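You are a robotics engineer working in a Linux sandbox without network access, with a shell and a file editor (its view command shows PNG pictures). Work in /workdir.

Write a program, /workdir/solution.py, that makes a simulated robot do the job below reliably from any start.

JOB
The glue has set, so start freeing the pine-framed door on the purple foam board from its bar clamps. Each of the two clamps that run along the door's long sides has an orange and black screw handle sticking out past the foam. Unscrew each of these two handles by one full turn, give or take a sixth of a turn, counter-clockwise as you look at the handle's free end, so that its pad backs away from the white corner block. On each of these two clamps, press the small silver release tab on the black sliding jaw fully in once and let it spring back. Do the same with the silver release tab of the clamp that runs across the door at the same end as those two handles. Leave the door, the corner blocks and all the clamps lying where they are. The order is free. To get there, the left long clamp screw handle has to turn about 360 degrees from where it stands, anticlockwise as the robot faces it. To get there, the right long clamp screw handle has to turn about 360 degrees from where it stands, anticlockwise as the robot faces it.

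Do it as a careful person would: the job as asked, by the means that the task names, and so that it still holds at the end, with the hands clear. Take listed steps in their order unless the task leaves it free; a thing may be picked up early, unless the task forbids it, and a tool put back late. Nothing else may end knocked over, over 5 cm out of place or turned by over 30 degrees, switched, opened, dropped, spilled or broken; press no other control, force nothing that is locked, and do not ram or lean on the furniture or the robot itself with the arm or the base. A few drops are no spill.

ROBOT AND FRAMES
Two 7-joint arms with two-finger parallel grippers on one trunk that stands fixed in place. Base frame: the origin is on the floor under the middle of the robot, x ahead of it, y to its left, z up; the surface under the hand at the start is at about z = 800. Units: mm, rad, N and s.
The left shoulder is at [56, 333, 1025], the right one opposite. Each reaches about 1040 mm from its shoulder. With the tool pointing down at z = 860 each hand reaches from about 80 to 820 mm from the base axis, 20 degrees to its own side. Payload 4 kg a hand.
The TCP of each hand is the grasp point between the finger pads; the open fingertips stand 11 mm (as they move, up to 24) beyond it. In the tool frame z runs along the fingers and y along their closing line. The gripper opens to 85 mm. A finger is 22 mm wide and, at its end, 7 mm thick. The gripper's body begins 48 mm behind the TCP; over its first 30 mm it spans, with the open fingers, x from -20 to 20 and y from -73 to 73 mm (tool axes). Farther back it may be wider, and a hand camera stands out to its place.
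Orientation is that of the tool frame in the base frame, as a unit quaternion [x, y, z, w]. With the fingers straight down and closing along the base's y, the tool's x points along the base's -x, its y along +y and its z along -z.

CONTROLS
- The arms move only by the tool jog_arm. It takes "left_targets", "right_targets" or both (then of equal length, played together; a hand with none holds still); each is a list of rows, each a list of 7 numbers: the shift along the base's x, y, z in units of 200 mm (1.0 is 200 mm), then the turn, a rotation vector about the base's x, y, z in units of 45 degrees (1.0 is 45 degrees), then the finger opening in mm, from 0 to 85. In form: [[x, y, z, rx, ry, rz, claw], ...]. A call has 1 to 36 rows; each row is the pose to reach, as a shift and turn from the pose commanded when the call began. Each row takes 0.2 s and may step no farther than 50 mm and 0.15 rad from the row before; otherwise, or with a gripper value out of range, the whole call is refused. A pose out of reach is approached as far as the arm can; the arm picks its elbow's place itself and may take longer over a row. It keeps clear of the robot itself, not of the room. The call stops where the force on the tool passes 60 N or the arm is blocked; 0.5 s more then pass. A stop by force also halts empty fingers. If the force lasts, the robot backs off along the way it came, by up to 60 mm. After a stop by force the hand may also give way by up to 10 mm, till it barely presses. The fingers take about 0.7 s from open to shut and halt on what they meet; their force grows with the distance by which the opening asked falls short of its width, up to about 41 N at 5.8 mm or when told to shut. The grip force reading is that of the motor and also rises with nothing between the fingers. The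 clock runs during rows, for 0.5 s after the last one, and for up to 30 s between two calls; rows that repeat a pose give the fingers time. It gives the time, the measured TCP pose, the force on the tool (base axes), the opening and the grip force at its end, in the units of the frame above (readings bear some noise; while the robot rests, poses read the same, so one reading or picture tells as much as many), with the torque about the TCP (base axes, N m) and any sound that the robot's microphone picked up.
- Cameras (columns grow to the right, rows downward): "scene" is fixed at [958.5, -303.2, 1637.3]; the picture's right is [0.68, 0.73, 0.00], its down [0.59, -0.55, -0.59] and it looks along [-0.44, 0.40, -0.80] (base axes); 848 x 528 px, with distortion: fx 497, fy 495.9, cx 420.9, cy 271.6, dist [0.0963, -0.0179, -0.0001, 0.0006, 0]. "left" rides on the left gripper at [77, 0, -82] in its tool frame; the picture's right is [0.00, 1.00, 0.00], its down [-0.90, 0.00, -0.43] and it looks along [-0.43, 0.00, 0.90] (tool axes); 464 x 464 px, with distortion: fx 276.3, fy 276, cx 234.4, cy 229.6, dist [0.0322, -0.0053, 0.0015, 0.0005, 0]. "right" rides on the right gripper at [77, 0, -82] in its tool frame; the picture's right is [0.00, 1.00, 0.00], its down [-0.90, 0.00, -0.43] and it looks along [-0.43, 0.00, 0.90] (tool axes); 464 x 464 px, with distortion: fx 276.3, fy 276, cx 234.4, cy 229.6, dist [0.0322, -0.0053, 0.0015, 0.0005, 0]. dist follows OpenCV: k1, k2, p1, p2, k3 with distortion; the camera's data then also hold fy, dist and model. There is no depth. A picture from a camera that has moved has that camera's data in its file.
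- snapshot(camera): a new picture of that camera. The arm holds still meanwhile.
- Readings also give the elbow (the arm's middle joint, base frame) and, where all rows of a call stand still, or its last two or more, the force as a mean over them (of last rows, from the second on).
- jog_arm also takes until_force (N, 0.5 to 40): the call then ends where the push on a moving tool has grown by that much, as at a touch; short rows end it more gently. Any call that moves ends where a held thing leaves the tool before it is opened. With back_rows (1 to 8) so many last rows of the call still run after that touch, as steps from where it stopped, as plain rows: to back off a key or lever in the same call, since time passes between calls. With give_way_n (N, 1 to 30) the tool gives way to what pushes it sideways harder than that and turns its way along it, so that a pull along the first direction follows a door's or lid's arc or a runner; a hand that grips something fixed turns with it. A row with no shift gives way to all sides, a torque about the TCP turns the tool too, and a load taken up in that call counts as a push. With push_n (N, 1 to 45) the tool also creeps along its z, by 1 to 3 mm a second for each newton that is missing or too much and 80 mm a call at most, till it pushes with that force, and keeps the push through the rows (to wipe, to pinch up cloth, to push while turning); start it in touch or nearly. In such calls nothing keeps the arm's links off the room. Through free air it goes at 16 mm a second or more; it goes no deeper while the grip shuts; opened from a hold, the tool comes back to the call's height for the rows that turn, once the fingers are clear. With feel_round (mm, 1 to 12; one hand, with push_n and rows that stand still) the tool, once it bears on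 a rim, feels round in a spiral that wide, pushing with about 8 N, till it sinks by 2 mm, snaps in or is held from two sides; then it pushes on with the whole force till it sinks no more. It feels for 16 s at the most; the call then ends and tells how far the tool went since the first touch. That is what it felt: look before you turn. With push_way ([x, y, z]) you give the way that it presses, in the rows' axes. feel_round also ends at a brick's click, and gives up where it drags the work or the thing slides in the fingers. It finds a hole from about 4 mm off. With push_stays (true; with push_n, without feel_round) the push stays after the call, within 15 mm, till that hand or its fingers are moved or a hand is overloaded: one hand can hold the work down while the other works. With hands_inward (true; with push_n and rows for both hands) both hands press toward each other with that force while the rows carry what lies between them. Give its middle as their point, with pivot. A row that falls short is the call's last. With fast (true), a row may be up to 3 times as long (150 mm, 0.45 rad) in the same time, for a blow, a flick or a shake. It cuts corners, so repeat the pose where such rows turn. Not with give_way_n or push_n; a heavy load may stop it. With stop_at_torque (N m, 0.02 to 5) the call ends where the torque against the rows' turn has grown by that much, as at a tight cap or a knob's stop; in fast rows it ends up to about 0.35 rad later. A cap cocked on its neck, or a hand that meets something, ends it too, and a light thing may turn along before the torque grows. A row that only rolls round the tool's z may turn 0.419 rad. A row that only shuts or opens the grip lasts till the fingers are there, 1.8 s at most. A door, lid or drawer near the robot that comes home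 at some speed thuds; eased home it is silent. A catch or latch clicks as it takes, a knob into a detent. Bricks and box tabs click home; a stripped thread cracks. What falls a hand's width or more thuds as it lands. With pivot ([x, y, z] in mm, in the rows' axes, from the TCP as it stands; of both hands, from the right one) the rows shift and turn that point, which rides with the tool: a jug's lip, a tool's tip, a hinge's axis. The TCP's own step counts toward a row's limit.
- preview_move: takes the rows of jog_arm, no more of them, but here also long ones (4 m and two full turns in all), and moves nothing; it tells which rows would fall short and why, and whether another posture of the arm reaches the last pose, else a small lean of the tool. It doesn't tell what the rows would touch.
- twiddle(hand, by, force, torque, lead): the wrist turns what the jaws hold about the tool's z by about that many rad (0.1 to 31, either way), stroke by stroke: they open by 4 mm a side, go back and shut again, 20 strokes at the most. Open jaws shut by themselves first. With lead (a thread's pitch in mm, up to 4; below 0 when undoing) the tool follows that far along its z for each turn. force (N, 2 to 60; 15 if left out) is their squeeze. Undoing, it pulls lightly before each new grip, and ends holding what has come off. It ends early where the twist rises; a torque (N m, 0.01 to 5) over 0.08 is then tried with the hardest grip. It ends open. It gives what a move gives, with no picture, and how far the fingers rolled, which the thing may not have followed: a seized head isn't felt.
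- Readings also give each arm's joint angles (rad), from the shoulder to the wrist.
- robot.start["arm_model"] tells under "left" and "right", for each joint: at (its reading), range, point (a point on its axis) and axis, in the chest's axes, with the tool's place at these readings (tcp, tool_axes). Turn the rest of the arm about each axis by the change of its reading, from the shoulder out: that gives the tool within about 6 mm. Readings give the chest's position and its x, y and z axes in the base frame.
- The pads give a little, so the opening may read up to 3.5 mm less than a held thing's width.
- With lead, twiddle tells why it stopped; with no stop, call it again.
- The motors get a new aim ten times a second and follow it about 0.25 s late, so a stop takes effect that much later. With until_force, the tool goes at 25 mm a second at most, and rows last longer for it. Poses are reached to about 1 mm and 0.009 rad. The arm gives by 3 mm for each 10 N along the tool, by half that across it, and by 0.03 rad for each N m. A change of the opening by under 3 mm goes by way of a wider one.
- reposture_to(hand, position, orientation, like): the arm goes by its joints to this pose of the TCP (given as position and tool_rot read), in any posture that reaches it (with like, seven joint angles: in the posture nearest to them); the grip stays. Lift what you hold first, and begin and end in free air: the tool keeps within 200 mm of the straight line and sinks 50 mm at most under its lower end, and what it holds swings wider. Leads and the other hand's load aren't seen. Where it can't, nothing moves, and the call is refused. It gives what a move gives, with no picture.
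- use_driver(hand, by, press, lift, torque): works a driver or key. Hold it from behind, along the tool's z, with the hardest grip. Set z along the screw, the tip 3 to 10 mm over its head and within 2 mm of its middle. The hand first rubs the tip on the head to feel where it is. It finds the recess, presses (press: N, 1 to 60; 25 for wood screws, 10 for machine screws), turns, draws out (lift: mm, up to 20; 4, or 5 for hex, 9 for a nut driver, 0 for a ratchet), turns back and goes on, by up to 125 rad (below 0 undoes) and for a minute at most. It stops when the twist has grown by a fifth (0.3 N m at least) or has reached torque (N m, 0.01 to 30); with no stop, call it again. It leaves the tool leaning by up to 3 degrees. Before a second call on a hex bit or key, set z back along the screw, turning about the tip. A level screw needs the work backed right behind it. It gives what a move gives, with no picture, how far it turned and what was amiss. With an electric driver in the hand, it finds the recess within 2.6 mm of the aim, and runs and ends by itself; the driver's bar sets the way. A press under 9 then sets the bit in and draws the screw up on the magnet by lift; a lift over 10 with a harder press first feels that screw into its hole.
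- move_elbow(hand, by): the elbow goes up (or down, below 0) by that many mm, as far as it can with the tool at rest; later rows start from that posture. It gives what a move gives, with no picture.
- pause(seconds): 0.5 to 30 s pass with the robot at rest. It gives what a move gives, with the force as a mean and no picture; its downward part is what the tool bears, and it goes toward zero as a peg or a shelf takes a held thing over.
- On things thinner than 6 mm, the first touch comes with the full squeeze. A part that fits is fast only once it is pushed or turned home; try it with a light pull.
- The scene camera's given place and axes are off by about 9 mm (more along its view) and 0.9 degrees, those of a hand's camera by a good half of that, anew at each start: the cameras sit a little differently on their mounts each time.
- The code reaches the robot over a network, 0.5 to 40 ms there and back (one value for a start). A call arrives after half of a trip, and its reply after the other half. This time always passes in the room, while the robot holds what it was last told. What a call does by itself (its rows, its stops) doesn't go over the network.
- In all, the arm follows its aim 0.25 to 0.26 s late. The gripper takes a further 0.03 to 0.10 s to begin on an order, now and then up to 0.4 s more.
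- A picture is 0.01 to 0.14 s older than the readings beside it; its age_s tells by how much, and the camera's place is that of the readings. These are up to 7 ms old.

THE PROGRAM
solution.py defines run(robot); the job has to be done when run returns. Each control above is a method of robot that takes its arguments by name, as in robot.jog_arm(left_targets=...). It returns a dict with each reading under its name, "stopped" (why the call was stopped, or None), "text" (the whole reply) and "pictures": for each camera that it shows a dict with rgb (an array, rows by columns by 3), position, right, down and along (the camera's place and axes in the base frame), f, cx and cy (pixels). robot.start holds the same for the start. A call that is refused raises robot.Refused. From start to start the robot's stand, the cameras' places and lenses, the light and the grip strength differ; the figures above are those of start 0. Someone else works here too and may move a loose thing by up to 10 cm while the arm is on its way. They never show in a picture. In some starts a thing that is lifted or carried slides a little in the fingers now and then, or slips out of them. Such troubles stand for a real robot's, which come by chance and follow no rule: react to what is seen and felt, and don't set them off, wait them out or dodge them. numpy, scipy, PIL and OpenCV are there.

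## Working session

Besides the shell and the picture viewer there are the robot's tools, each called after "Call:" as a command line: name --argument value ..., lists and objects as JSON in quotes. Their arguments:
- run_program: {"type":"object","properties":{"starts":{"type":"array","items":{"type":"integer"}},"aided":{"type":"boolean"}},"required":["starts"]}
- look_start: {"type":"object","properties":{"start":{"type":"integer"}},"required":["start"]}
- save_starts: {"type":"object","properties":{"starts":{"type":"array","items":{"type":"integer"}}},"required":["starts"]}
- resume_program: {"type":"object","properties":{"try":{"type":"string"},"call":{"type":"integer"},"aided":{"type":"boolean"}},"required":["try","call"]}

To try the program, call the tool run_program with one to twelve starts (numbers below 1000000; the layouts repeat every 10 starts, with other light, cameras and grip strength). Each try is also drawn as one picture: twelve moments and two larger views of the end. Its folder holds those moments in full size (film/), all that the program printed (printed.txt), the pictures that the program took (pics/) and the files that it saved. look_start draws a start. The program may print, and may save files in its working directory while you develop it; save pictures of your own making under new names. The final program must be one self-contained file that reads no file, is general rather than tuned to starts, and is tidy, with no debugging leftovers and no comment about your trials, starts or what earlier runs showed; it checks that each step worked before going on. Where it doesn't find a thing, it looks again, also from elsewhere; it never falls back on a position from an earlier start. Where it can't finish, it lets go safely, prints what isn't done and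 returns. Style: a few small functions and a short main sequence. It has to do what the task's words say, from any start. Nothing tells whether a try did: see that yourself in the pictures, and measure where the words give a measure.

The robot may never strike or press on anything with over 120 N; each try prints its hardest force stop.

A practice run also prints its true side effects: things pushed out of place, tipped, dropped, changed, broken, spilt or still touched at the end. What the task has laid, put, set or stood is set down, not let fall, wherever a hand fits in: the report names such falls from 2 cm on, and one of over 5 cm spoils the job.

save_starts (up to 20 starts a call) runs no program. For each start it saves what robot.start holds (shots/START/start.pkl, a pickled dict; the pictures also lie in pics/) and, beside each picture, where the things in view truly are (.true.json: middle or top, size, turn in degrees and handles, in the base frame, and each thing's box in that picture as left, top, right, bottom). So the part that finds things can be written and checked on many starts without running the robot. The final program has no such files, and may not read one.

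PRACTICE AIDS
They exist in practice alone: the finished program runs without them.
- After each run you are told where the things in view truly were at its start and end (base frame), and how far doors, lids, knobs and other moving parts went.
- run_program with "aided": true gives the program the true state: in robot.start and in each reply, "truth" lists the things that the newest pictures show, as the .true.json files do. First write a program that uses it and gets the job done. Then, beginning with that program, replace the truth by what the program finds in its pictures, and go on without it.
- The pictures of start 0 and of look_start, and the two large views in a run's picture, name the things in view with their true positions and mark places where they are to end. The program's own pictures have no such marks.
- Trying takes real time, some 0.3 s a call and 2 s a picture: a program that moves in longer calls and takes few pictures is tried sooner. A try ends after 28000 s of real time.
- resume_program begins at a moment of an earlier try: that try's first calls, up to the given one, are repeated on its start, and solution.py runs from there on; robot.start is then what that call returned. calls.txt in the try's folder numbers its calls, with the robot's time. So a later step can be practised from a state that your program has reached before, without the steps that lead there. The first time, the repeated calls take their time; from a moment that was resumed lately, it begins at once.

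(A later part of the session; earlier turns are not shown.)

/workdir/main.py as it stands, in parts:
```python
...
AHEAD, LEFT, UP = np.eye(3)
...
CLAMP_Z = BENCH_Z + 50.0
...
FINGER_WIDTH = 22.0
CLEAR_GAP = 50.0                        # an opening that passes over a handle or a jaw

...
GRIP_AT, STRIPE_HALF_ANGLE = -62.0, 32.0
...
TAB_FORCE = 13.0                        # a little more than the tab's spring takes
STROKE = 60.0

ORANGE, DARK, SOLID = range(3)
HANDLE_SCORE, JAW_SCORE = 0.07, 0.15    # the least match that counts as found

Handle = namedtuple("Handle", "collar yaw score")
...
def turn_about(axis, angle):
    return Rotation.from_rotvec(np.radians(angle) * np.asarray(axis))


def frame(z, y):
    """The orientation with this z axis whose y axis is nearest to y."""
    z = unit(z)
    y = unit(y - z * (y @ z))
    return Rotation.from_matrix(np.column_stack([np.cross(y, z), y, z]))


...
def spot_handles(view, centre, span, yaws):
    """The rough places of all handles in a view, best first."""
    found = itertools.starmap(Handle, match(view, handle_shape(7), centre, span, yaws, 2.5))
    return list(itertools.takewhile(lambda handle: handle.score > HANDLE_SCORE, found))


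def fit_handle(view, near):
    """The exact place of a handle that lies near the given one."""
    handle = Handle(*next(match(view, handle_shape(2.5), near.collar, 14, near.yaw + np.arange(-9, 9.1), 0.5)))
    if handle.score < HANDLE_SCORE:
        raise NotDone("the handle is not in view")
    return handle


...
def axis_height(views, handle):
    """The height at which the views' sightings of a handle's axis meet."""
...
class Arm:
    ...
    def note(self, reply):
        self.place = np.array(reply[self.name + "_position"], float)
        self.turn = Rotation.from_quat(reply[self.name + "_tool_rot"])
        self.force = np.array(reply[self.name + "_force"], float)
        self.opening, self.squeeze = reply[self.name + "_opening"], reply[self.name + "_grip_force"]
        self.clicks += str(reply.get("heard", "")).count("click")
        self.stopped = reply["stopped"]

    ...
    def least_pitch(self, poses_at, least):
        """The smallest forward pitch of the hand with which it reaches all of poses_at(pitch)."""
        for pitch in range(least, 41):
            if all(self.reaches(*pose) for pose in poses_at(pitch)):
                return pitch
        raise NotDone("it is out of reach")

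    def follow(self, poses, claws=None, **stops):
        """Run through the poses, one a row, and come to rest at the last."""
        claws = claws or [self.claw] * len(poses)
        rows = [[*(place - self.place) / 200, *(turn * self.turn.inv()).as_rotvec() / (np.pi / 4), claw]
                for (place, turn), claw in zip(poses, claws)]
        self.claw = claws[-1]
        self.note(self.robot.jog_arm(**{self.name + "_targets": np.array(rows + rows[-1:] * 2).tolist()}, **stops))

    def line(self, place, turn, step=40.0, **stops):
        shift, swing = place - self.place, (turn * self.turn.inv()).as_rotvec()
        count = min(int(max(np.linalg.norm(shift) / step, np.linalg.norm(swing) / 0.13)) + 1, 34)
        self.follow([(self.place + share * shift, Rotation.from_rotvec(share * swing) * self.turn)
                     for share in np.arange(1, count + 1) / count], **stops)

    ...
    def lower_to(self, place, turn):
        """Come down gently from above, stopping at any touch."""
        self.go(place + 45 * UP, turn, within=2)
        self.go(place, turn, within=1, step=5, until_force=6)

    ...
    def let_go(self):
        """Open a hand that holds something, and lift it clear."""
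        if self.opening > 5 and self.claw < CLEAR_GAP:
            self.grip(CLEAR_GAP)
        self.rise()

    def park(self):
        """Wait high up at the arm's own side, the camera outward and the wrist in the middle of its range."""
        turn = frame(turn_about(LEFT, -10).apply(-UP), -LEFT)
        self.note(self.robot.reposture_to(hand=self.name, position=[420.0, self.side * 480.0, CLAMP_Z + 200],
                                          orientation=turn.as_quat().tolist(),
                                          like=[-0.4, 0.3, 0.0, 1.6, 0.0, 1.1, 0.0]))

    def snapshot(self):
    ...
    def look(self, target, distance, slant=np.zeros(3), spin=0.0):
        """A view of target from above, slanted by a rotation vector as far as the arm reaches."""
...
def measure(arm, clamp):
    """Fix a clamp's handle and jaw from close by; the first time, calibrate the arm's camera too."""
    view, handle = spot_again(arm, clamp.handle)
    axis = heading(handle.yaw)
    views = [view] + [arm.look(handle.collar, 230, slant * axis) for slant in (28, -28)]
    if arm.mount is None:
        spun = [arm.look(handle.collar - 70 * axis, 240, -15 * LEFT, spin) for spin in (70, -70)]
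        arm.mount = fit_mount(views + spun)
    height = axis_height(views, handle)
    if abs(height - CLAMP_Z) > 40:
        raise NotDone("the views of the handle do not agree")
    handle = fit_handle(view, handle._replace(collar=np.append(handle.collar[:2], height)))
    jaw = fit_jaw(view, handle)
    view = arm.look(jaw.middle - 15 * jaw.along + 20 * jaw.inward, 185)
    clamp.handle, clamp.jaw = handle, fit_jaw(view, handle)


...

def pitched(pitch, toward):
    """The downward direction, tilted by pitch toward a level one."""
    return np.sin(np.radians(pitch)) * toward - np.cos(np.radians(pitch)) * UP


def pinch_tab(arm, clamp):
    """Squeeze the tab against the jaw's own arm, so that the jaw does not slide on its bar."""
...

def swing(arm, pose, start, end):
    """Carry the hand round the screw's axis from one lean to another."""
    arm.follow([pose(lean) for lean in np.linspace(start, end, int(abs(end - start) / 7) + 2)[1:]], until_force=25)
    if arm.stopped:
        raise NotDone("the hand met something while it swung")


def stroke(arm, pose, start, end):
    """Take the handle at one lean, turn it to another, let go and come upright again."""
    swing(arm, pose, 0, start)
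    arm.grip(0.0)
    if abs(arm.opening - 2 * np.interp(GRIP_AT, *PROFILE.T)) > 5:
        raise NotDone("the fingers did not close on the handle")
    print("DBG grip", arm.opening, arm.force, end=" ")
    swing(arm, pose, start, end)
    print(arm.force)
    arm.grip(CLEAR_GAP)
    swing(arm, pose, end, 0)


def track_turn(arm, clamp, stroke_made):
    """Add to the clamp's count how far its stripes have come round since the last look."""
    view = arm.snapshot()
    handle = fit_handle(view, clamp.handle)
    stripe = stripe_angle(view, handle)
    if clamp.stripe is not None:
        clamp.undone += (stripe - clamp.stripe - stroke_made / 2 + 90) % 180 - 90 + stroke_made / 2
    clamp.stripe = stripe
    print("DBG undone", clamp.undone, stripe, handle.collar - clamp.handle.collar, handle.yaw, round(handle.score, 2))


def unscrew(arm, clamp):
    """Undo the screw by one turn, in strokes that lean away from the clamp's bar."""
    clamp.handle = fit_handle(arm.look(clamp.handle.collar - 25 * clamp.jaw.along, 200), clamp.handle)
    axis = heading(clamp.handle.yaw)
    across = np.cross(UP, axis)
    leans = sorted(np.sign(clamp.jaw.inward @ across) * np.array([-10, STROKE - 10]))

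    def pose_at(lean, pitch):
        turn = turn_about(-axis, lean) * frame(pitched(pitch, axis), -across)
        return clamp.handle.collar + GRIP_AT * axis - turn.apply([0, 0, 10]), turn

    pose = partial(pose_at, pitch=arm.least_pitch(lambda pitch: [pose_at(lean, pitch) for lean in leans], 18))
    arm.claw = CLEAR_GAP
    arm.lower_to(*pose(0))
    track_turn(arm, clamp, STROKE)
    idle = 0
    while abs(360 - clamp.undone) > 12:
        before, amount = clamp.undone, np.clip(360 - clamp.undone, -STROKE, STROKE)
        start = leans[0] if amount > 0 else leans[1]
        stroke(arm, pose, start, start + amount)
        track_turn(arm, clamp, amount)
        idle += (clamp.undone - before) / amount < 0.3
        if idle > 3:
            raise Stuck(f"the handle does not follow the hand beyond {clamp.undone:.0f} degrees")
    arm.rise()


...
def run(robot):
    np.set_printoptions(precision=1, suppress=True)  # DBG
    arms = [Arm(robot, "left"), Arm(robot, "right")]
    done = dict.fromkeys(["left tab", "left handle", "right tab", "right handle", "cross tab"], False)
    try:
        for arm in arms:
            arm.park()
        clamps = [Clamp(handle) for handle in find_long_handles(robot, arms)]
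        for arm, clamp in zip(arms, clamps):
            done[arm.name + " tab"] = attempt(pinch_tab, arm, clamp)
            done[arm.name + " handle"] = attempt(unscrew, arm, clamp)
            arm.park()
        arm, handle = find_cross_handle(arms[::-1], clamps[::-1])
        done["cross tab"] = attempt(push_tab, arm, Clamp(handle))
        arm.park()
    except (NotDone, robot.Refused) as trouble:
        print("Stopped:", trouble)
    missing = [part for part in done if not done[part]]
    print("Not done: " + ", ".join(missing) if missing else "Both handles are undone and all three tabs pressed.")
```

View /workdir/v/cross6.png

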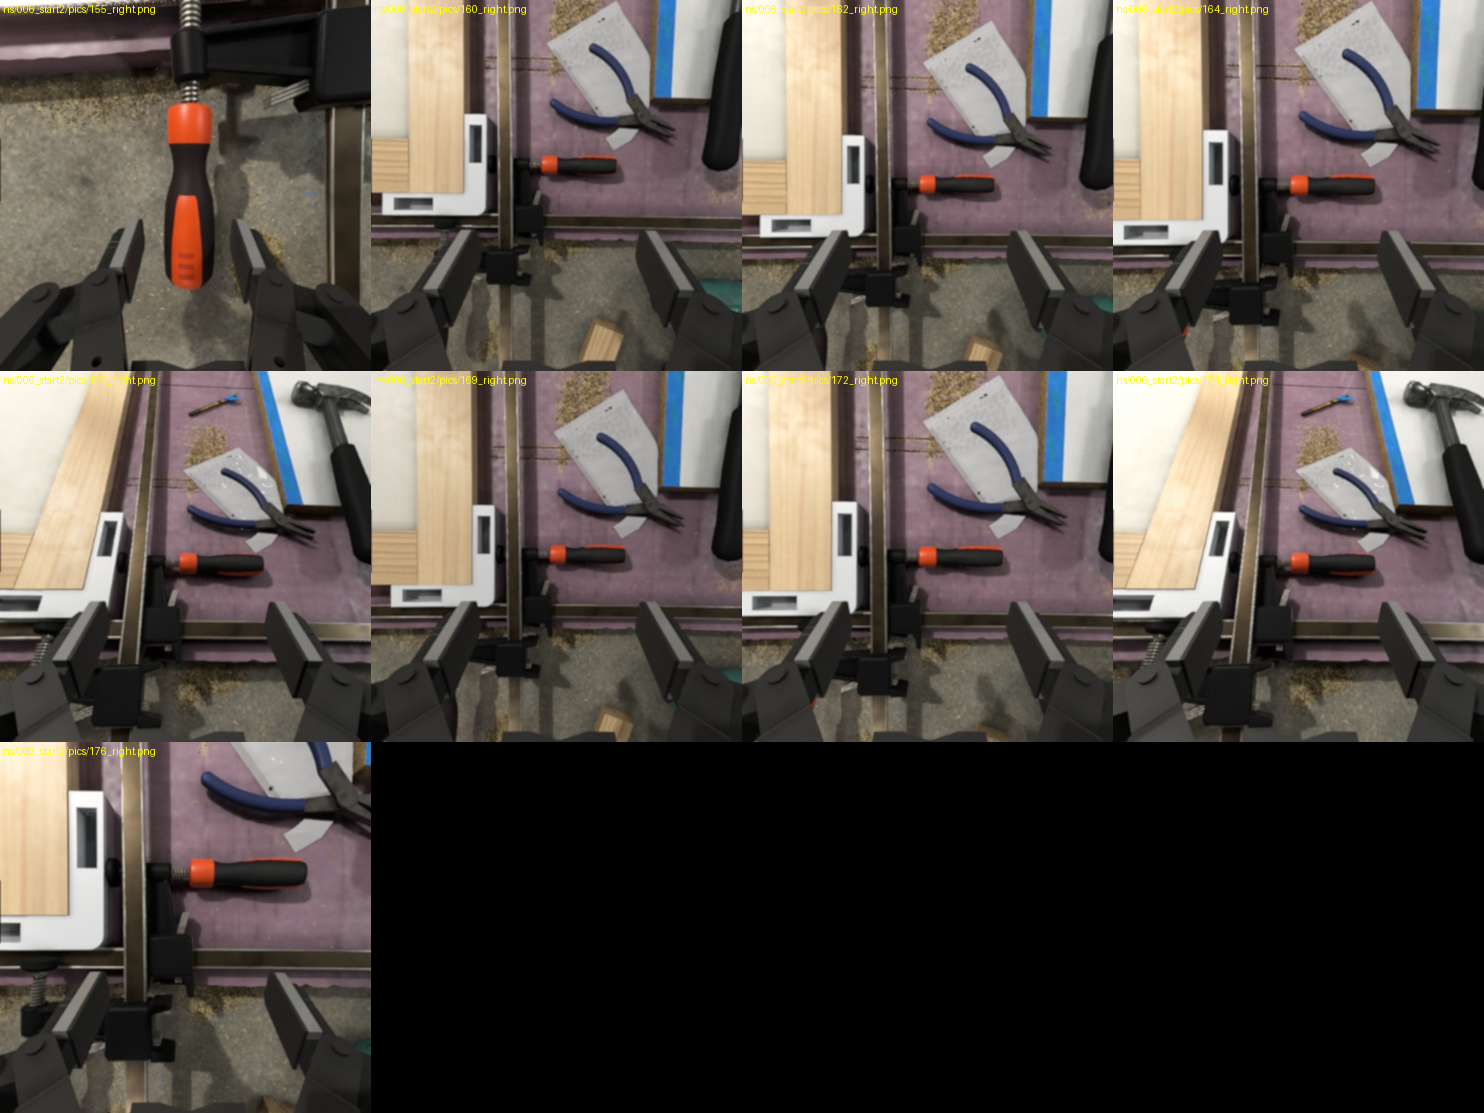

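```bash
cd /workdir && cp main.py main_v1.py && python3 - <<'EOF'
s=open('main.py').read()
def rep(a,b):
    global s
    assert s.count(a)==1,(a,s.count(a))
    s=s.replace(a,b)
rep('''STROKE = 60.0
''','''STROKE, LEAD = 60.0, 2.5                # the turn of one stroke; the screw's travel in a full turn
''')
rep('''HANDLE_SCORE, JAW_SCORE = 0.07, 0.15    # the least match that counts as found
''','''SPOT_SCORE, FIT_SCORE, JAW_SCORE = 0.07, 0.02, 0.12     # the least matches that count as found
''')
rep('lambda handle: handle.score > HANDLE_SCORE','lambda handle: handle.score > SPOT_SCORE')
rep('if handle.score < HANDLE_SCORE:','if handle.score < FIT_SCORE:')
rep('''        turn = frame(turn_about(LEFT, -10).apply(-UP), -LEFT)
        self.note(self.robot.reposture_to(hand=self.name, position=[420.0, self.side * 480.0, CLAMP_Z + 200],
                                          orientation=turn.as_quat().tolist(),
                                          like=[-0.4, 0.3, 0.0, 1.6, 0.0, 1.1, 0.0]))
''','''        place, turn = np.array([420.0, self.side * 480.0, CLAMP_Z + 200]), frame(pitched(10, AHEAD), -LEFT)
        try:
            self.note(self.robot.reposture_to(hand=self.name, position=place.tolist(),
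                                              orientation=turn.as_quat().tolist(), like=EASY_POSTURE))
        except self.robot.Refused:
            self.line(place, turn)
''')
rep('''CLEAR_GAP = 50.0 ''','''EASY_POSTURE = [-0.4, 0.3, 0.0, 1.6, 0.0, 1.1, 0.0]
CLEAR_GAP = 50.0 ''')
rep('''def pitched(pitch, toward):
    """The downward direction, tilted by pitch toward a level one."""
    return np.sin(np.radians(pitch)) * toward - np.cos(np.radians(pitch)) * UP


''','')
rep('''def frame(z, y):''','''def pitched(pitch, toward):
    """The downward direction, tilted by pitch toward a level one."""
    return np.sin(np.radians(pitch)) * toward - np.cos(np.radians(pitch)) * UP


def frame(z, y):''')
rep('''def swing(arm, pose, start, end):
    """Carry the hand round the screw's axis from one lean to another."""
    arm.follow([pose(lean) for lean in np.linspace(start, end, int(abs(end - start) / 7) + 2)[1:]], until_force=25)
''','''def swing(arm, pose, start, end, draw=0.0):
    """Carry the hand round the screw's axis from one lean to another, drawing it back on the way."""
    path = np.linspace((start, 0), (end, draw), int(abs(end - start) / 7) + 2)[1:]
    arm.follow([pose(lean, back) for lean, back in path], until_force=25)
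''')
rep('def stroke(arm, pose, start, end):','def stroke(arm, pose, start, end, draw):')
rep('''    swing(arm, pose, start, end)
''','''    swing(arm, pose, start, end, draw)
''')
rep('''    """Add to the clamp's count how far its stripes have come round since the last look."""''',
    '''    """Add to the clamp's count how far its stripes have come round, and return the collar's place."""''')
rep('''round(handle.score, 2))
''','''round(handle.score, 2))
    return handle.collar
''')
rep('''    def pose_at(lean, pitch):
        turn = turn_about(-axis, lean) * frame(pitched(pitch, axis), -across)
        return clamp.handle.collar + GRIP_AT * axis - turn.apply([0, 0, 10]), turn

    pose = partial(pose_at, pitch=arm.least_pitch(lambda pitch: [pose_at(lean, pitch) for lean in leans], 18))
    arm.claw = CLEAR_GAP
    arm.lower_to(*pose(0))
    track_turn(arm, clamp, STROKE)
    idle = 0
''','''    def pose_at(pitch, lean, back=0.0):
        turn = turn_about(-axis, lean) * frame(pitched(pitch, axis), -across)
        return clamp.handle.collar + (GRIP_AT - back) * axis - turn.apply([0, 0, 10]), turn

    pose = partial(pose_at, arm.least_pitch(lambda pitch: [pose_at(pitch, lean) for lean in leans], 18))
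    arm.claw = CLEAR_GAP
    arm.lower_to(*pose(0))
    collar = track_turn(arm, clamp, STROKE)
    tight_at, idle = collar @ axis + LEAD * clamp.undone / 360, 0
''')
rep('''        stroke(arm, pose, start, start + amount)
        track_turn(arm, clamp, amount)
''','''        draw = collar @ axis - tight_at + LEAD * (before + amount) / 360
        stroke(arm, pose, start, start + amount, np.clip(draw + 0.5, 0, 2))
        collar = track_turn(arm, clamp, amount)
''')
rep('''        print("Stopped:", trouble)
''','''        print("Stopped:", trouble)
        for arm in arms:
            arm.let_go()
''')
rep('''    height = axis_height(views, handle)
''','''    height = axis_height(views, handle)
    print("DBG scores", round(float(handle.score), 2), [round(float(fit_handle(v, handle).score), 2) for v in views])
''')
open('main.py','w').write(s)
EOF
cp main.py solution.py && python3 -c "import main"
```

```text
(no output)
```

Call:
run_program --starts '[1,0,2]'

```text
start 1: the program ran to its end; ended at 286 s after 163 calls; force stops 0; side effects: none; picture: runs/007_start1/film.png
truly, at the start (base frame, mm): left long clamp screw handle middle [701.0, 182.0, 852.0], turned to 0.0 degrees (shut -3888.0, open 216.0); right long clamp screw handle middle [706.0, -127.0, 852.0], turned to -0.0 degrees (shut -3024.0, open 1080.0); left long clamp clutch tab middle [739.0, 217.0, 853.0], turned to -0.0 degrees (shut 0.0, open 9.0); right long clamp clutch tab middle [750.0, -177.0, 853.0], turned to -0.0 degrees (shut 0.0, open 9.0); near cross clamp clutch tab middle [845.0, -243.0, 837.0], turned to -0.0 degrees (shut 0.0, open 9.0); steel nail middle [615.0, 610.0, 846.0], slid to 0.0 (shut -12.0, open 20.0); copper nail middle [615.0, 740.0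, 846.0], slid to 0.0 (shut -12.0, open 20.0); pine block with nails middle [615.0, 670.0, 819.0], turned -90.0 degrees; pine scrap middle [610.0, 900.0, 809.0], turned -120.0 degrees; sander switch middle [755.0, 709.0, 857.0], slid to 0.0 (shut 0.0, open 16.0); pine scrap middle [640.0, -330.0, 809.0], turned -20.0 degrees; right long clamp sliding jaw middle [765.0, -191.0, 853.0], slid to 871.4 (shut 68.0, open 1000.0); cordless palm sander middle [790.0, 717.0, 855.0], turned -90.0 degrees; battery pack middle [790.0, 783.0, 866.0], turned -90.0 degrees; sander pad middle [790.0, 700.0, 808.0], turned to 0.0 degrees (shut 0.0, open 360.0); battery pack middle [575.0, -456.0, 826.0], turned -90.0 degrees
truly, at the end (base frame, mm): left long clamp screw handle middle [698.0, 181.0, 852.0], turned to -354.6 degrees (shut -3888.0, open 216.0); right long clamp screw handle middle [703.0, -129.0, 852.0], turned to -358.8 degrees (shut -3024.0, open 1080.0); left long clamp clutch tab middle [738.0, 216.0, 853.0], turned to -0.0 degrees (shut 0.0, open 9.0); right long clamp clutch tab middle [750.0, -179.0, 853.0], turned to -0.0 degrees (shut 0.0, open 9.0); near cross clamp clutch tab middle [845.0, -242.0, 837.0], turned to -0.0 degrees (shut 0.0, open 9.0); battery pack middle [575.0, -456.0, 826.0], turned -90.0 degrees; brass screw middle [605.0, -640.0, 850.0], turned to 0.0 degrees (shut -1800.0, open 2520.0); cordless driver middle [668.0, -460.0, 826.0], turned -90.0 degrees; pine block with nails middle [615.0, 670.0, 819.0], turned -90.0 degrees; pine scrap middle [640.0, -330.0, 809.0], turned -20.0 degrees; pine block with screws middle [605.0, -700.0, 819.0], turned -90.0 degrees; driver chuck middle [715.0, -540.0, 826.0], turned to 0.0 degrees (shut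 0.0, open 360.0); driver direction switch middle [743.0, -437.0, 826.0], slid to 0.0 (shut 0.0, open 14.0); jig fence middle [793.0, 474.0, 813.0], slid to 0.0 (shut 0.0, open 20.0)
truly, parts that move: left long clamp screw handle turns from -3888 (shut) to 216 (open) degrees: 0 at the start, -354.6 to 0 on the way, -354.6 at the end; right long clamp screw handle turns from -3024 (shut) to 1080 (open) degrees: -0 at the start, -358.8 to -0 on the way, -358.8 at the end; left long clamp clutch tab turns from 0 (shut) to 9 (open) degrees: -0 at the start, -0 to 9 on the way, -0 at the end; right long clamp clutch tab turns from 0 (shut) to 9 (open) degrees: -0 at the start, -0 to 9 on the way, -0 at the end; near cross clamp clutch tab turns from 0 (shut) to 9 (open) degrees: -0 at the start, -0 to 9 on the way, -0 at the end; steel nail slides from -12 (shut) to 20 (open) mm: 0 at the start, 0 to 0 on the way, 0 at the end; copper nail slides from -12 (shut) to 20 (open) mm: 0 at the start, 0 to 0 on the way, 0 at the end; sander switch slides from 0 (shut) to 16 (open) mm: 0 at the start, 0 to 0 on the way, 0 at the end

DBG undone 175.0 150.0 [-1.  -1.5  0. ] -3.0 0.32
DBG grip 26.4 [-0.3 -0.6 -0.1] [ 0.4 -0.6 -2.1]
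DBG undone 231.0 26.0 [-2. -2.  0.] -3.0 0.32
DBG grip 26.3 [-2.  -1.3  0.1] [ 2.3 -0.7 -3.7]
DBG undone 287.0 82.0 [-1. -1.  0.] -3.0 0.33
DBG grip 26.0 [ 0.3 -1.4  0.1] [ 1.8  0.2 -1.8]
DBG undone 356.0 151.0 [-3. -2.  0.] -3.0 0.34
DBG scores 0.24 [0.24, 0.11, 0.09]
DBG right Handle(collar=array([ 740.5, -130. ,  854. ]), yaw=np.float64(-4.0), score=np.float32(0.25069433)) Jaw(middle=array([ 761.3, -203.2,  854. ]), along=array([1., 0., 0.]), inward=array([-0.,  1.,  0.]), score=np.float32(0.47048417))
DBG pinch 31.0 21.7 [ 2.8 -0.9  0.2] 1 [ 4.6  0.2 -0.3]
DBG ease 36.6 7.5 [ 2.   1.3 -0.3] 1 [1.5 0.7 1.6]
DBG undone 0.0 16.0 [ 0.  -0.5  0. ] -4.0 0.33
DBG grip 26.7 [-0.1  1.7  0.2] [ 3.8 -0.1 -0.3]
DBG undone 54.0 70.0 [-1.5 -4.   0. ] -4.0 0.34
DBG grip 26.4 [-0.5 -2.1  0.1] [ 1.  -0.3  0.6]
DBG undone 124.0 140.0 [-2.  -0.5  0. ] -4.0 0.34
DBG grip 26.5 [ 0.2 -0.2  0.3] [ 0.5  0.  -0.4]
DBG undone 181.0 17.0 [-0.5 -2.   0. ] -4.0 0.33
DBG grip 26.2 [-0.2 -1.3 -0.1] [ 2.1 -0.2 -0.2]
DBG undone 233.0 69.0 [-1.5 -2.5  0. ] -4.0 0.33
DBG grip 26.5 [-0.3 -2.1 -0.9] [-0.6 -2.   0.2]
DBG undone 304.0 140.0 [-3.  0.  0.] -4.0 0.32
DBG grip 26.3 [ 0.4 -0.3 -0.4] [-0.9  1.1  0.3]
DBG undone 356.0 12.0 [-3.  -2.5  0. ] -4.0 0.35
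DBG scores 0.22 [0.1, 0.11, 0.09]
DBG right Handle(collar=array([ 885.6, -259.3,  836.4]), yaw=np.float64(92.0), score=np.float32(0.07051555)) Jaw(middle=array([ 818.5, -231.6,  836.4]), along=array([0., 1., 0.]), inward=array([ 1., -0., -0.]), score=np.float32(0.2684106))
DBG push -5.63278163750341 [ 0.8 -5.2  0.1] 1 None [-0.4  7.1  0. ]
DBG push -1.732781637503404 [-2.2 -6.7  1.3] 2 None [ 0. 11.  0.]
DBG push -0.5327816375034153 [-2.3 -7.8  1. ] 2 None [ 0.2 12.2 -0.2]
DBG push 0.1672183624966017 [ 0.2 -8.3  0. ] 2 None [ 0.3 12.9 -0.2]
DBG push 1.567218362496579 [ 0.3 -9.3  0. ] 2 None [ 0.3 14.3 -0.2]
DBG push 2.067218362496579 [ 0.5 -8.4  0.7] 2 None [ 0.3 14.8 -0.2]
DBG push 2.267218362496596 [  1.3 -11.1   0. ] 2 None [ 0.1 15.  -0.1]
DBG push 2.4672183624965847 [  0.2 -13.3   0. ] 2 None [ 0.1 15.2 -0.1]
DBG back 2.567218362496579 [-0.2 -9.7 -0.2] 2
DBG back 0.8672183624965903 [-1.9 -9.1  0.8] 2
DBG back -1.6327816375034097 [ 0.7 -5.6  0.3] 2
DBG back -4.13278163750341 [-0.4 -5.1 -0.2] 2
DBG back -5.532781637503387 [ 0.6 -2.5  0.3] 2
DBG back -6.332781637503398 [0.6 0.2 0.5] 2
Both handles are undone and all three tabs pressed.

start 0: the program ran to its end; ended at 282 s after 156 calls; force stops 0; side effects: none; picture: runs/007_start0/film.png
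truly, at the start (base frame, mm): left long clamp screw handle middle [651.0, 232.0, 852.0], turned to 0.0 degrees (shut -3888.0, open 216.0); right long clamp screw handle middle [656.0, -77.0, 852.0], turned to -0.0 degrees (shut -3024.0, open 1080.0); left long clamp clutch tab middle [689.0, 267.0, 853.0], turned to -0.0 degrees (shut 0.0, open 9.0); right long clamp clutch tab middle [700.0, -127.0, 853.0], turned to -0.0 degrees (shut 0.0, open 9.0); near cross clamp clutch tab middle [795.0, -193.0, 837.0], turned to -0.0 degrees (shut 0.0, open 9.0); steel nail middle [565.0, 660.0, 846.0], slid to 0.0 (shut -12.0, open 20.0); right long clamp sliding jaw middle [715.0, -142.0, 853.0], slid to 871.4 (shut 68.0, open 1000.0); pine scrap middle [590.0, -280.0, 809.0], turned -20.0 degrees; pine block with nails middle [565.0, 720.0, 819.0], turned -90.0 degrees; copper nail middle [565.0, 790.0, 846.0], slid to 0.0 (shut -12.0, open 20.0); right long clamp swivel pad middle [762.0, -85.0, 852.0], slid to -0.0 (shut -21.0, open 8.0); near cross clamp sliding jaw middle [779.0, -178.0, 837.0], slid to 458.2 (shut 68.0, open 1000.0); near cross clamp middle [799.0, -225.0, 837.0], turned -90.0 degrees; battery pack middle [525.0, -406.0, 826.0], turned -90.0 degrees; corner block middle [834.0, -72.0, 838.0], turned 0.0 degrees; cordless driver middle [618.0, -410.0, 826.0], turned -90.0 degrees
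truly, at the end (base frame, mm): left long clamp screw handle middle [651.0, 232.0, 852.0], turned to -356.2 degrees (shut -3888.0, open 216.0); right long clamp screw handle middle [652.0, -77.0, 852.0], turned to -354.5 degrees (shut -3024.0, open 1080.0); left long clamp clutch tab middle [691.0, 267.0, 853.0], turned to -0.0 degrees (shut 0.0, open 9.0); right long clamp clutch tab middle [698.0, -127.0, 853.0], turned to -0.0 degrees (shut 0.0, open 9.0); near cross clamp clutch tab middle [795.0, -192.0, 837.0], turned to -0.0 degrees (shut 0.0, open 9.0); battery pack middle [525.0, -406.0, 826.0], turned -90.0 degrees; brass screw middle [555.0, -590.0, 850.0], turned to 0.0 degrees (shut -1800.0, open 2520.0); driver trigger middle [624.0, -422.0, 826.0], slid to -0.0 (shut 0.0, open 8.0); cordless driver middle [618.0, -410.0, 826.0], turned -90.0 degrees; pine block with screws middle [555.0, -650.0, 819.0], turned -90.0 degrees; pine scrap middle [590.0, -280.0, 809.0], turned -20.0 degrees; pine block with nails middle [565.0, 720.0, 819.0], turned -90.0 degrees; driver direction switch middle [692.0, -387.0, 826.0], slid to 0.0 (shut 0.0, open 14.0); left long clamp sliding jaw middle [706.0, 284.0, 853.0], slid to 873.7 (shut 68.0, open 1000.0); jig fence middle [743.0, 524.0, 813.0], slid to 0.0 (shut 0.0, open 20.0); jig right wing cam middle [763.0, 464.0, 833.0], turned to 0.0 degrees (shut 0.0, open 80.0)
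truly, parts that move: left long clamp screw handle turns from -3888 (shut) to 216 (open) degrees: 0 at the start, -356.2 to 0 on the way, -356.2 at the end; right long clamp screw handle turns from -3024 (shut) to 1080 (open) degrees: -0 at the start, -354.6 to -0 on the way, -354.5 at the end; left long clamp clutch tab turns from 0 (shut) to 9 (open) degrees: -0 at the start, -0 to 9 on the way, -0 at the end; right long clamp clutch tab turns from 0 (shut) to 9 (open) degrees: -0 at the start, -0 to 9 on the way, -0 at the end; near cross clamp clutch tab turns from 0 (shut) to 9 (open) degrees: -0 at the start, -0 to 9 on the way, -0 at the end; steel nail slides from -12 (shut) to 20 (open) mm: 0 at the start, 0 to 0 on the way, 0 at the end; right long clamp sliding jaw slides from 68 (shut) to 1000 (open) mm: 871.4 at the start, 870.9 to 871.9 on the way, 871.1 at the end; copper nail slides from -12 (shut) to 20 (open) mm: 0 at the start, 0 to 0 on the way, 0 at the end
3.0 86.0 [-1. -2.  0.] -4.0 0.31
DBG grip 26.2 [-0.8 -0.5 -0.4] [-1.3 -2.3  1.4]
DBG undone 178.0 151.0 [-1.5 -0.5  0. ] -3.0 0.3
DBG grip 26.2 [-1.1 -0.2  0.6] [-2.4 -0.5 -0.6]
DBG undone 235.0 28.0 [-2.  -1.5  0. ] -3.0 0.33
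DBG grip 26.6 [-0.3 -0.6 -0.2] [-0.2  0.3 -3.3]
DBG undone 289.0 82.0 [-2.5 -2.5  0. ] -4.0 0.33
DBG grip 26.3 [-0.8 -1.1 -0.8] [-1.4 -0.2 -3.2]
DBG undone 358.0 151.0 [-1. -1.  0.] -3.0 0.31
DBG scores 0.31 [0.24, 0.16, 0.1]
DBG right Handle(collar=array([690. , -80.5, 854.4]), yaw=np.float64(-4.0), score=np.float32(0.23341872)) Jaw(middle=array([ 710.8, -153.2,  854.4]), along=array([1., 0., 0.]), inward=array([-0.,  1.,  0.]), score=np.float32(0.4247167))
DBG pinch 29.8 30.8 [3.5 0.9 0. ] 1 [ 4.7 -0.1 -0.3]
DBG ease 36.4 6.9 [ 2.2  0.7 -0.5] 1 [ 1.1  0.3 -0.4]
DBG undone 0.0 14.0 [0.5 0.  0. ] -4.0 0.38
DBG grip 26.9 [-0.3  0.3  0.2] [1.7 1.3 0. ]
DBG undone 56.0 70.0 [-0.5 -2.5  0. ] -4.0 0.36
DBG grip 26.6 [-1.2 -1.   0.4] [-0.2  0.8 -0.3]
DBG undone 126.0 140.0 [ 0. -2.  0.] -4.0 0.36
DBG grip 26.6 [-0.8 -0.4 -0.1] [-0.1  1.2  2.7]
DBG undone 182.0 16.0 [ 0. -1.  0.] -4.0 0.39
DBG grip 26.2 [-0.4 -1.7  0.7] [ 2.9 -0.4  0.6]
DBG undone 235.0 69.0 [-1. -2.  0.] -4.0 0.38
DBG grip 26.4 [1.7 0.3 1.2] [4.4 0.7 0.2]
DBG undone 308.0 142.0 [-3. -3.  0.] -4.0 0.34
DBG grip 26.4 [-0.2 -2.2 -0.7] [0.5 1.2 0. ]
DBG undone 355.0 9.0 [-3. -1.  0.] -4.0 0.38
DBG scores 0.27 [0.12, 0.13, 0.08]
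DBG right Handle(collar=array([ 835.6, -209.3,  835.3]), yaw=np.float64(90.0), score=np.float32(0.10766934)) Jaw(middle=array([ 767.6, -181.8,  835.3]), along=array([0., 1., 0.]), inward=array([ 1., -0., -0.]), score=np.float32(0.23790069))
DBG push -5.848331879486562 [ 0.1 -5.2  0. ] 1 None [ 1.   6.9 -0.2]
DBG push -2.0483318794865504 [ 0.2 -5.8 -0.4] 1 None [ 1.5 10.7 -0.2]
DBG push -1.2483318794865674 [ 1.  -6.9  0.2] 2 None [ 1.6 11.5 -0.4]
DBG push 0.5516681205134439 [-0.6 -9.   1.3] 2 None [ 1.5 13.3 -0.3]
DBG push 1.7516681205134326 [-1.5 -8.9  1.2] 2 None [ 1.4 14.5 -0.1]
DBG push 2.051668120513444 [  0.3 -10.2  -0.3] 2 None [ 1.4 14.8 -0.1]
DBG push 2.051668120513444 [ -0.2 -13.8  -0.4] 2 None [ 1.7 14.8 -0.3]
DBG back 1.9516681205134496 [  0.1 -10.1  -0.1] 2
DBG back -0.04833187948655038 [ 0.  -7.6  0.7] 2
DBG back -2.5483318794865504 [-0.1 -6.9 -0.9] 2
DBG back -4.948331879486556 [-0.5 -6.  -0.1] 2
DBG back -5.54833187948655 [-1.1 -2.6 -0.4] 2
DBG back -8.648331879486545 [ 0.8 -0.3  1.1] 2
Both handles are undone and all three tabs pressed.

start 2: the program ran to its end; ended at 278 s after 154 calls; force stops 0; side effects: none; picture: runs/007_start2/film.png
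truly, at the start (base frame, mm): left long clamp screw handle middle [651.0, 182.0, 852.0], turned to 0.0 degrees (shut -3888.0, open 216.0); right long clamp screw handle middle [656.0, -127.0, 852.0], turned to -0.0 degrees (shut -3024.0, open 1080.0); left long clamp clutch tab middle [689.0, 217.0, 853.0], turned to -0.0 degrees (shut 0.0, open 9.0); right long clamp clutch tab middle [700.0, -177.0, 853.0], turned to -0.0 degrees (shut 0.0, open 9.0); near cross clamp clutch tab middle [795.0, -243.0, 837.0], turned to -0.0 degrees (shut 0.0, open 9.0); left long clamp sliding jaw middle [704.0, 234.0, 853.0], slid to 876.5 (shut 68.0, open 1000.0); pine scrap middle [590.0, -330.0, 809.0], turned -20.0 degrees; right long clamp sliding jaw middle [715.0, -192.0, 853.0], slid to 871.4 (shut 68.0, open 1000.0); left long clamp swivel pad middle [758.0, 176.0, 852.0], slid to 0.0 (shut -27.0, open 2.0); battery pack middle [525.0, -456.0, 826.0], turned -90.0 degrees; right long clamp swivel pad middle [762.0, -135.0, 852.0], slid to -0.0 (shut -21.0, open 8.0); near cross clamp sliding jaw middle [779.0, -228.0, 837.0], slid to 458.2 (shut 68.0, open 1000.0); corner block middle [834.0, 166.0, 838.0], turned -90.0 degrees; cordless driver middle [618.0, -460.0, 826.0], turned -90.0 degrees; near cross clamp middle [799.0, -275.0, 837.0], turned -90.0 degrees; driver trigger middle [624.0, -472.0, 826.0], slid to -0.0 (shut 0.0, open 8.0)
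truly, at the end (base frame, mm): left long clamp screw handle middle [649.0, 182.0, 852.0], turned to -356.6 degrees (shut -3888.0, open 216.0); right long clamp screw handle middle [655.0, -127.0, 852.0], turned to -354.5 degrees (shut -3024.0, open 1080.0); left long clamp clutch tab middle [689.0, 217.0, 853.0], turned to -0.0 degrees (shut 0.0, open 9.0); right long clamp clutch tab middle [701.0, -177.0, 853.0], turned to -0.0 degrees (shut 0.0, open 9.0); near cross clamp clutch tab middle [795.0, -242.0, 837.0], turned to -0.0 degrees (shut 0.0, open 9.0); battery pack middle [525.0, -456.0, 826.0], turned -90.0 degrees; steel nail middle [565.0, 610.0, 846.0], slid to 0.0 (shut -12.0, open 20.0); brass screw middle [555.0, -640.0, 850.0], turned to 0.0 degrees (shut -1800.0, open 2520.0); driver trigger middle [624.0, -472.0, 826.0], slid to -0.0 (shut 0.0, open 8.0); cordless driver middle [618.0, -460.0, 826.0], turned -90.0 degrees; pine scrap middle [590.0, -330.0, 809.0], turned -20.0 degrees; pine block with nails middle [565.0, 670.0, 819.0], turned -90.0 degrees; driver chuck middle [665.0, -541.0, 826.0], turned to 0.0 degrees (shut 0.0, open 360.0); pine block with screws middle [555.0, -700.0, 819.0], turned -90.0 degrees; driver direction switch middle [692.0, -437.0, 826.0], slid to 0.0 (shut 0.0, open 14.0); steel screw middle [555.0, -760.0, 850.0], turned to 0.0 degrees (shut -1800.0, open 2520.0)
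truly, parts that move: left long clamp screw handle turns from -3888 (shut) to 216 (open) degrees: 0 at the start, -356.6 to 0 on the way, -356.6 at the end; right long clamp screw handle turns from -3024 (shut) to 1080 (open) degrees: -0 at the start, -354.5 to 0.3 on the way, -354.5 at the end; left long clamp clutch tab turns from 0 (shut) to 9 (open) degrees: -0 at the start, -0 to 9 on the way, -0 at the end; right long clamp clutch tab turns from 0 (shut) to 9 (open) degrees: -0 at the start, -0 to 9 on the way, -0 at the end; near cross clamp clutch tab turns from 0 (shut) to 9 (open) degrees: -0 at the start, -0 to 9 on the way, -0 at the end; left long clamp sliding jaw slides from 68 (shut) to 1000 (open) mm: 876.5 at the start, 874.5 to 876.5 on the way, 874.5 at the end; right long clamp sliding jaw slides from 68 (shut) to 1000 (open) mm: 871.4 at the start, 869.3 to 871.4 on the way, 869.3 at the end; left long clamp swivel pad slides from -27 (shut) to 2 (open) mm: 0 at the start, -2.5 to 0 on the way, -2.5 at the end
5  0. ] -4.0 0.31
DBG grip 26.4 [ 0.1 -0.8 -0.2] [-0.9 -0.7 -0.7]
DBG undone 177.0 152.0 [-3.5 -1.   0. ] -3.0 0.3
DBG grip 26.5 [ 0.1 -0.8  0.2] [-0.9  0.4  0.1]
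DBG undone 233.0 28.0 [-3.  -0.5  0. ] -3.0 0.32
DBG grip 26.4 [-0.5 -0.6 -0.5] [-0.3  2.4  2.7]
DBG undone 283.0 78.0 [-2.  -1.5  0. ] -4.0 0.33
DBG grip 26.4 [-1.5 -1.2 -0.1] [ 0.4 -0.5 -2.5]
DBG undone 357.0 152.0 [-3. -2.  0.] -3.0 0.32
DBG scores 0.3 [0.24, 0.14, 0.09]
DBG right Handle(collar=array([ 691.5, -129.5,  853.9]), yaw=np.float64(-4.0), score=np.float32(0.22784762)) Jaw(middle=array([ 712.3, -202.7,  853.9]), along=array([1., 0., 0.]), inward=array([-0.,  1.,  0.]), score=np.float32(0.43356007))
DBG pinch 29.0 22.6 [-1.4  0.6  1.6] 1 [3.8 0.7 0.3]
DBG ease 36.0 6.0 [ 0.7 -1.6  0.3] 1 [ 2.  -0.9 -0.8]
DBG undone 0.0 12.0 [0. 0. 0.] -4.0 0.38
DBG grip 26.8 [-1.2 -0.5 -0.1] [2.9 0.8 0.4]
DBG undone 54.0 66.0 [-1. -1.  0.] -4.0 0.38
DBG grip 26.7 [-0.7 -2.2 -0.6] [0.2 1.4 0.4]
DBG undone 130.0 142.0 [-1.5  0.5  0. ] -3.0 0.36
DBG grip 26.3 [-0.6  0.3  0.4] [1.7 1.1 0.7]
DBG undone 183.0 15.0 [-2.5 -1.   0. ] -3.0 0.38
DBG grip 26.3 [ 0.3 -1.1  0.2] [ 0.2 -0.3  0. ]
DBG undone 234.0 66.0 [-2.5 -1.5  0. ] -4.0 0.38
DBG grip 26.4 [ 0.2 -1.7  0. ] [-1.1  1.9 -0.5]
DBG undone 307.0 139.0 [-2.5 -0.5  0. ] -4.0 0.34
DBG grip 26.3 [0.1 0.  0.1] [ 2.   0.6 -0.6]
DBG undone 358.0 10.0 [-3.  0.  0.] -3.0 0.38
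DBG scores 0.25 [0.1, 0.11, 0.07]
DBG right Handle(collar=array([ 836.6, -259.8,  833.4]), yaw=np.float64(91.0), score=np.float32(0.0862414)) Jaw(middle=array([ 768.8, -231.9,  833.4]), along=array([-0.,  1.,  0.]), inward=array([ 1.,  0., -0.]), score=np.float32(0.22214897))
DBG push -5.444919299898227 [-0.1 -5.4  0.1] 1 None [ 0.3  7.3 -0. ]
DBG push -2.747075763619682 [ 1.6 -8.  -0.5] 1 None [ 0.4 10.   0.1]
DBG push -0.5526465562067884 [-0.3 -8.1  0.9] 2 None [ 0.7 12.2  0.3]
DBG push 0.8471402170121358 [-1.1 -9.4  0.2] 2 None [ 0.7 13.6 -0. ]
DBG push 1.35055454587779 [ -0.9 -10.2   0.1] 2 None [ 0.5 14.1 -0. ]
DBG push 1.6487636137809893 [ -3.9 -12.8   1.5] 2 None [ 0.6 14.4  0.1]
DBG push 1.8487331528122564 [ -0.9 -13.4  -0.5] 2 None [ 0.6 14.6  0.1]
DBG back 1.8469879121685278 [ -1.8 -10.1   0.1] 2
DBG back -0.15619795943171155 [-1.6 -8.1 -0.2] 2
DBG back -2.8505510144227717 [-0.4 -5.7 -0.1] 2
DBG back -4.746771153932436 [-1.7 -6.6  1.5] 2
DBG back -5.946588388120151 [-0.8 -2.8  0.5] 2
DBG back -8.247983327623533 [ 0.5  0.5 -0.3] 2
Both handles are undone and all three tabs pressed.
```

```bash
cd /workdir && cmp main.py solution.py; for s in 0 1 2; do echo "== $s"; grep -v "DBG grip\|DBG push\|DBG back" runs/007_start$s/printed.txt | cut -c1-230 | head -12; done
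```

```text
== 0
DBG scores 0.23 [0.18, 0.09, 0.11]
DBG left Handle(collar=array([685.5, 229.5, 854.1]), yaw=np.float64(-3.0), score=np.float32(0.18518257)) Jaw(middle=array([700.4, 291.9, 854.1]), along=array([1., 0., 0.]), inward=array([-0., -1., -0.]), score=np.float32(0.4529638
DBG pinch 29.3 31.2 [ 0.7 -0.8  0. ] 1 [ 4.9 -0.5  1. ]
DBG ease 36.5 6.2 [2.6 0.  0.1] 1 [ 2.4  0.8 -0.2]
DBG undone 0.0 153.0 [0.5 0.  0. ] -3.0 0.29
DBG undone 57.0 30.0 [ 0. -1.  0.] -3.0 0.3
DBG undone 113.0 86.0 [-1. -2.  0.] -4.0 0.31
DBG undone 178.0 151.0 [-1.5 -0.5  0. ] -3.0 0.3
DBG undone 235.0 28.0 [-2.  -1.5  0. ] -3.0 0.33
DBG undone 289.0 82.0 [-2.5 -2.5  0. ] -4.0 0.33
DBG undone 358.0 151.0 [-1. -1.  0.] -3.0 0.31
DBG scores 0.31 [0.24, 0.16, 0.1]
== 1
DBG scores 0.24 [0.23, 0.08, 0.13]
DBG left Handle(collar=array([735.5, 180. , 854.2]), yaw=np.float64(-3.0), score=np.float32(0.22171193)) Jaw(middle=array([749.4, 241.9, 854.2]), along=array([1., 0., 0.]), inward=array([-0., -1., -0.]), score=np.float32(0.4605221
DBG pinch 29.9 18.6 [ 2.7 -0.2  1.7] 1 [ 5.  -0.6  1.9]
DBG ease 36.8 5.0 [-1.3 -0.4  1.4] 1 [ 1.7  0.6 -0.3]
DBG undone 0.0 155.0 [0. 0. 0.] -3.0 0.29
DBG undone 56.0 31.0 [-0.5 -1.   0. ] -3.0 0.29
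DBG undone 116.0 91.0 [-1.5 -0.5  0. ] -3.0 0.3
DBG undone 175.0 150.0 [-1.  -1.5  0. ] -3.0 0.32
DBG undone 231.0 26.0 [-2. -2.  0.] -3.0 0.32
DBG undone 287.0 82.0 [-1. -1.  0.] -3.0 0.33
DBG undone 356.0 151.0 [-3. -2.  0.] -3.0 0.34
DBG scores 0.24 [0.24, 0.11, 0.09]
== 2
DBG scores 0.23 [0.2, 0.08, 0.12]
DBG left Handle(collar=array([686.5, 180. , 854.2]), yaw=np.float64(-3.0), score=np.float32(0.18010893)) Jaw(middle=array([700.9, 241.9, 854.2]), along=array([1., 0., 0.]), inward=array([-0., -1., -0.]), score=np.float32(0.4634891
DBG pinch 29.4 21.4 [ 1.9 -0.6  3. ] 1 [4.4 0.  1.6]
DBG ease 36.1 5.3 [ 0.   0.4 -0.1] 1 [ 1.2  0.4 -2.4]
DBG undone 0.0 155.0 [-0.5 -0.5  0. ] -3.0 0.27
DBG undone 54.0 29.0 [-2. -2.  0.] -3.0 0.3
DBG undone 105.0 80.0 [-2.  -1.5  0. ] -4.0 0.31
DBG undone 177.0 152.0 [-3.5 -1.   0. ] -3.0 0.3
DBG undone 233.0 28.0 [-3.  -0.5  0. ] -3.0 0.32
DBG undone 283.0 78.0 [-2.  -1.5  0. ] -4.0 0.33
DBG undone 357.0 152.0 [-3. -2.  0.] -3.0 0.32
DBG scores 0.3 [0.24, 0.14, 0.09]
```

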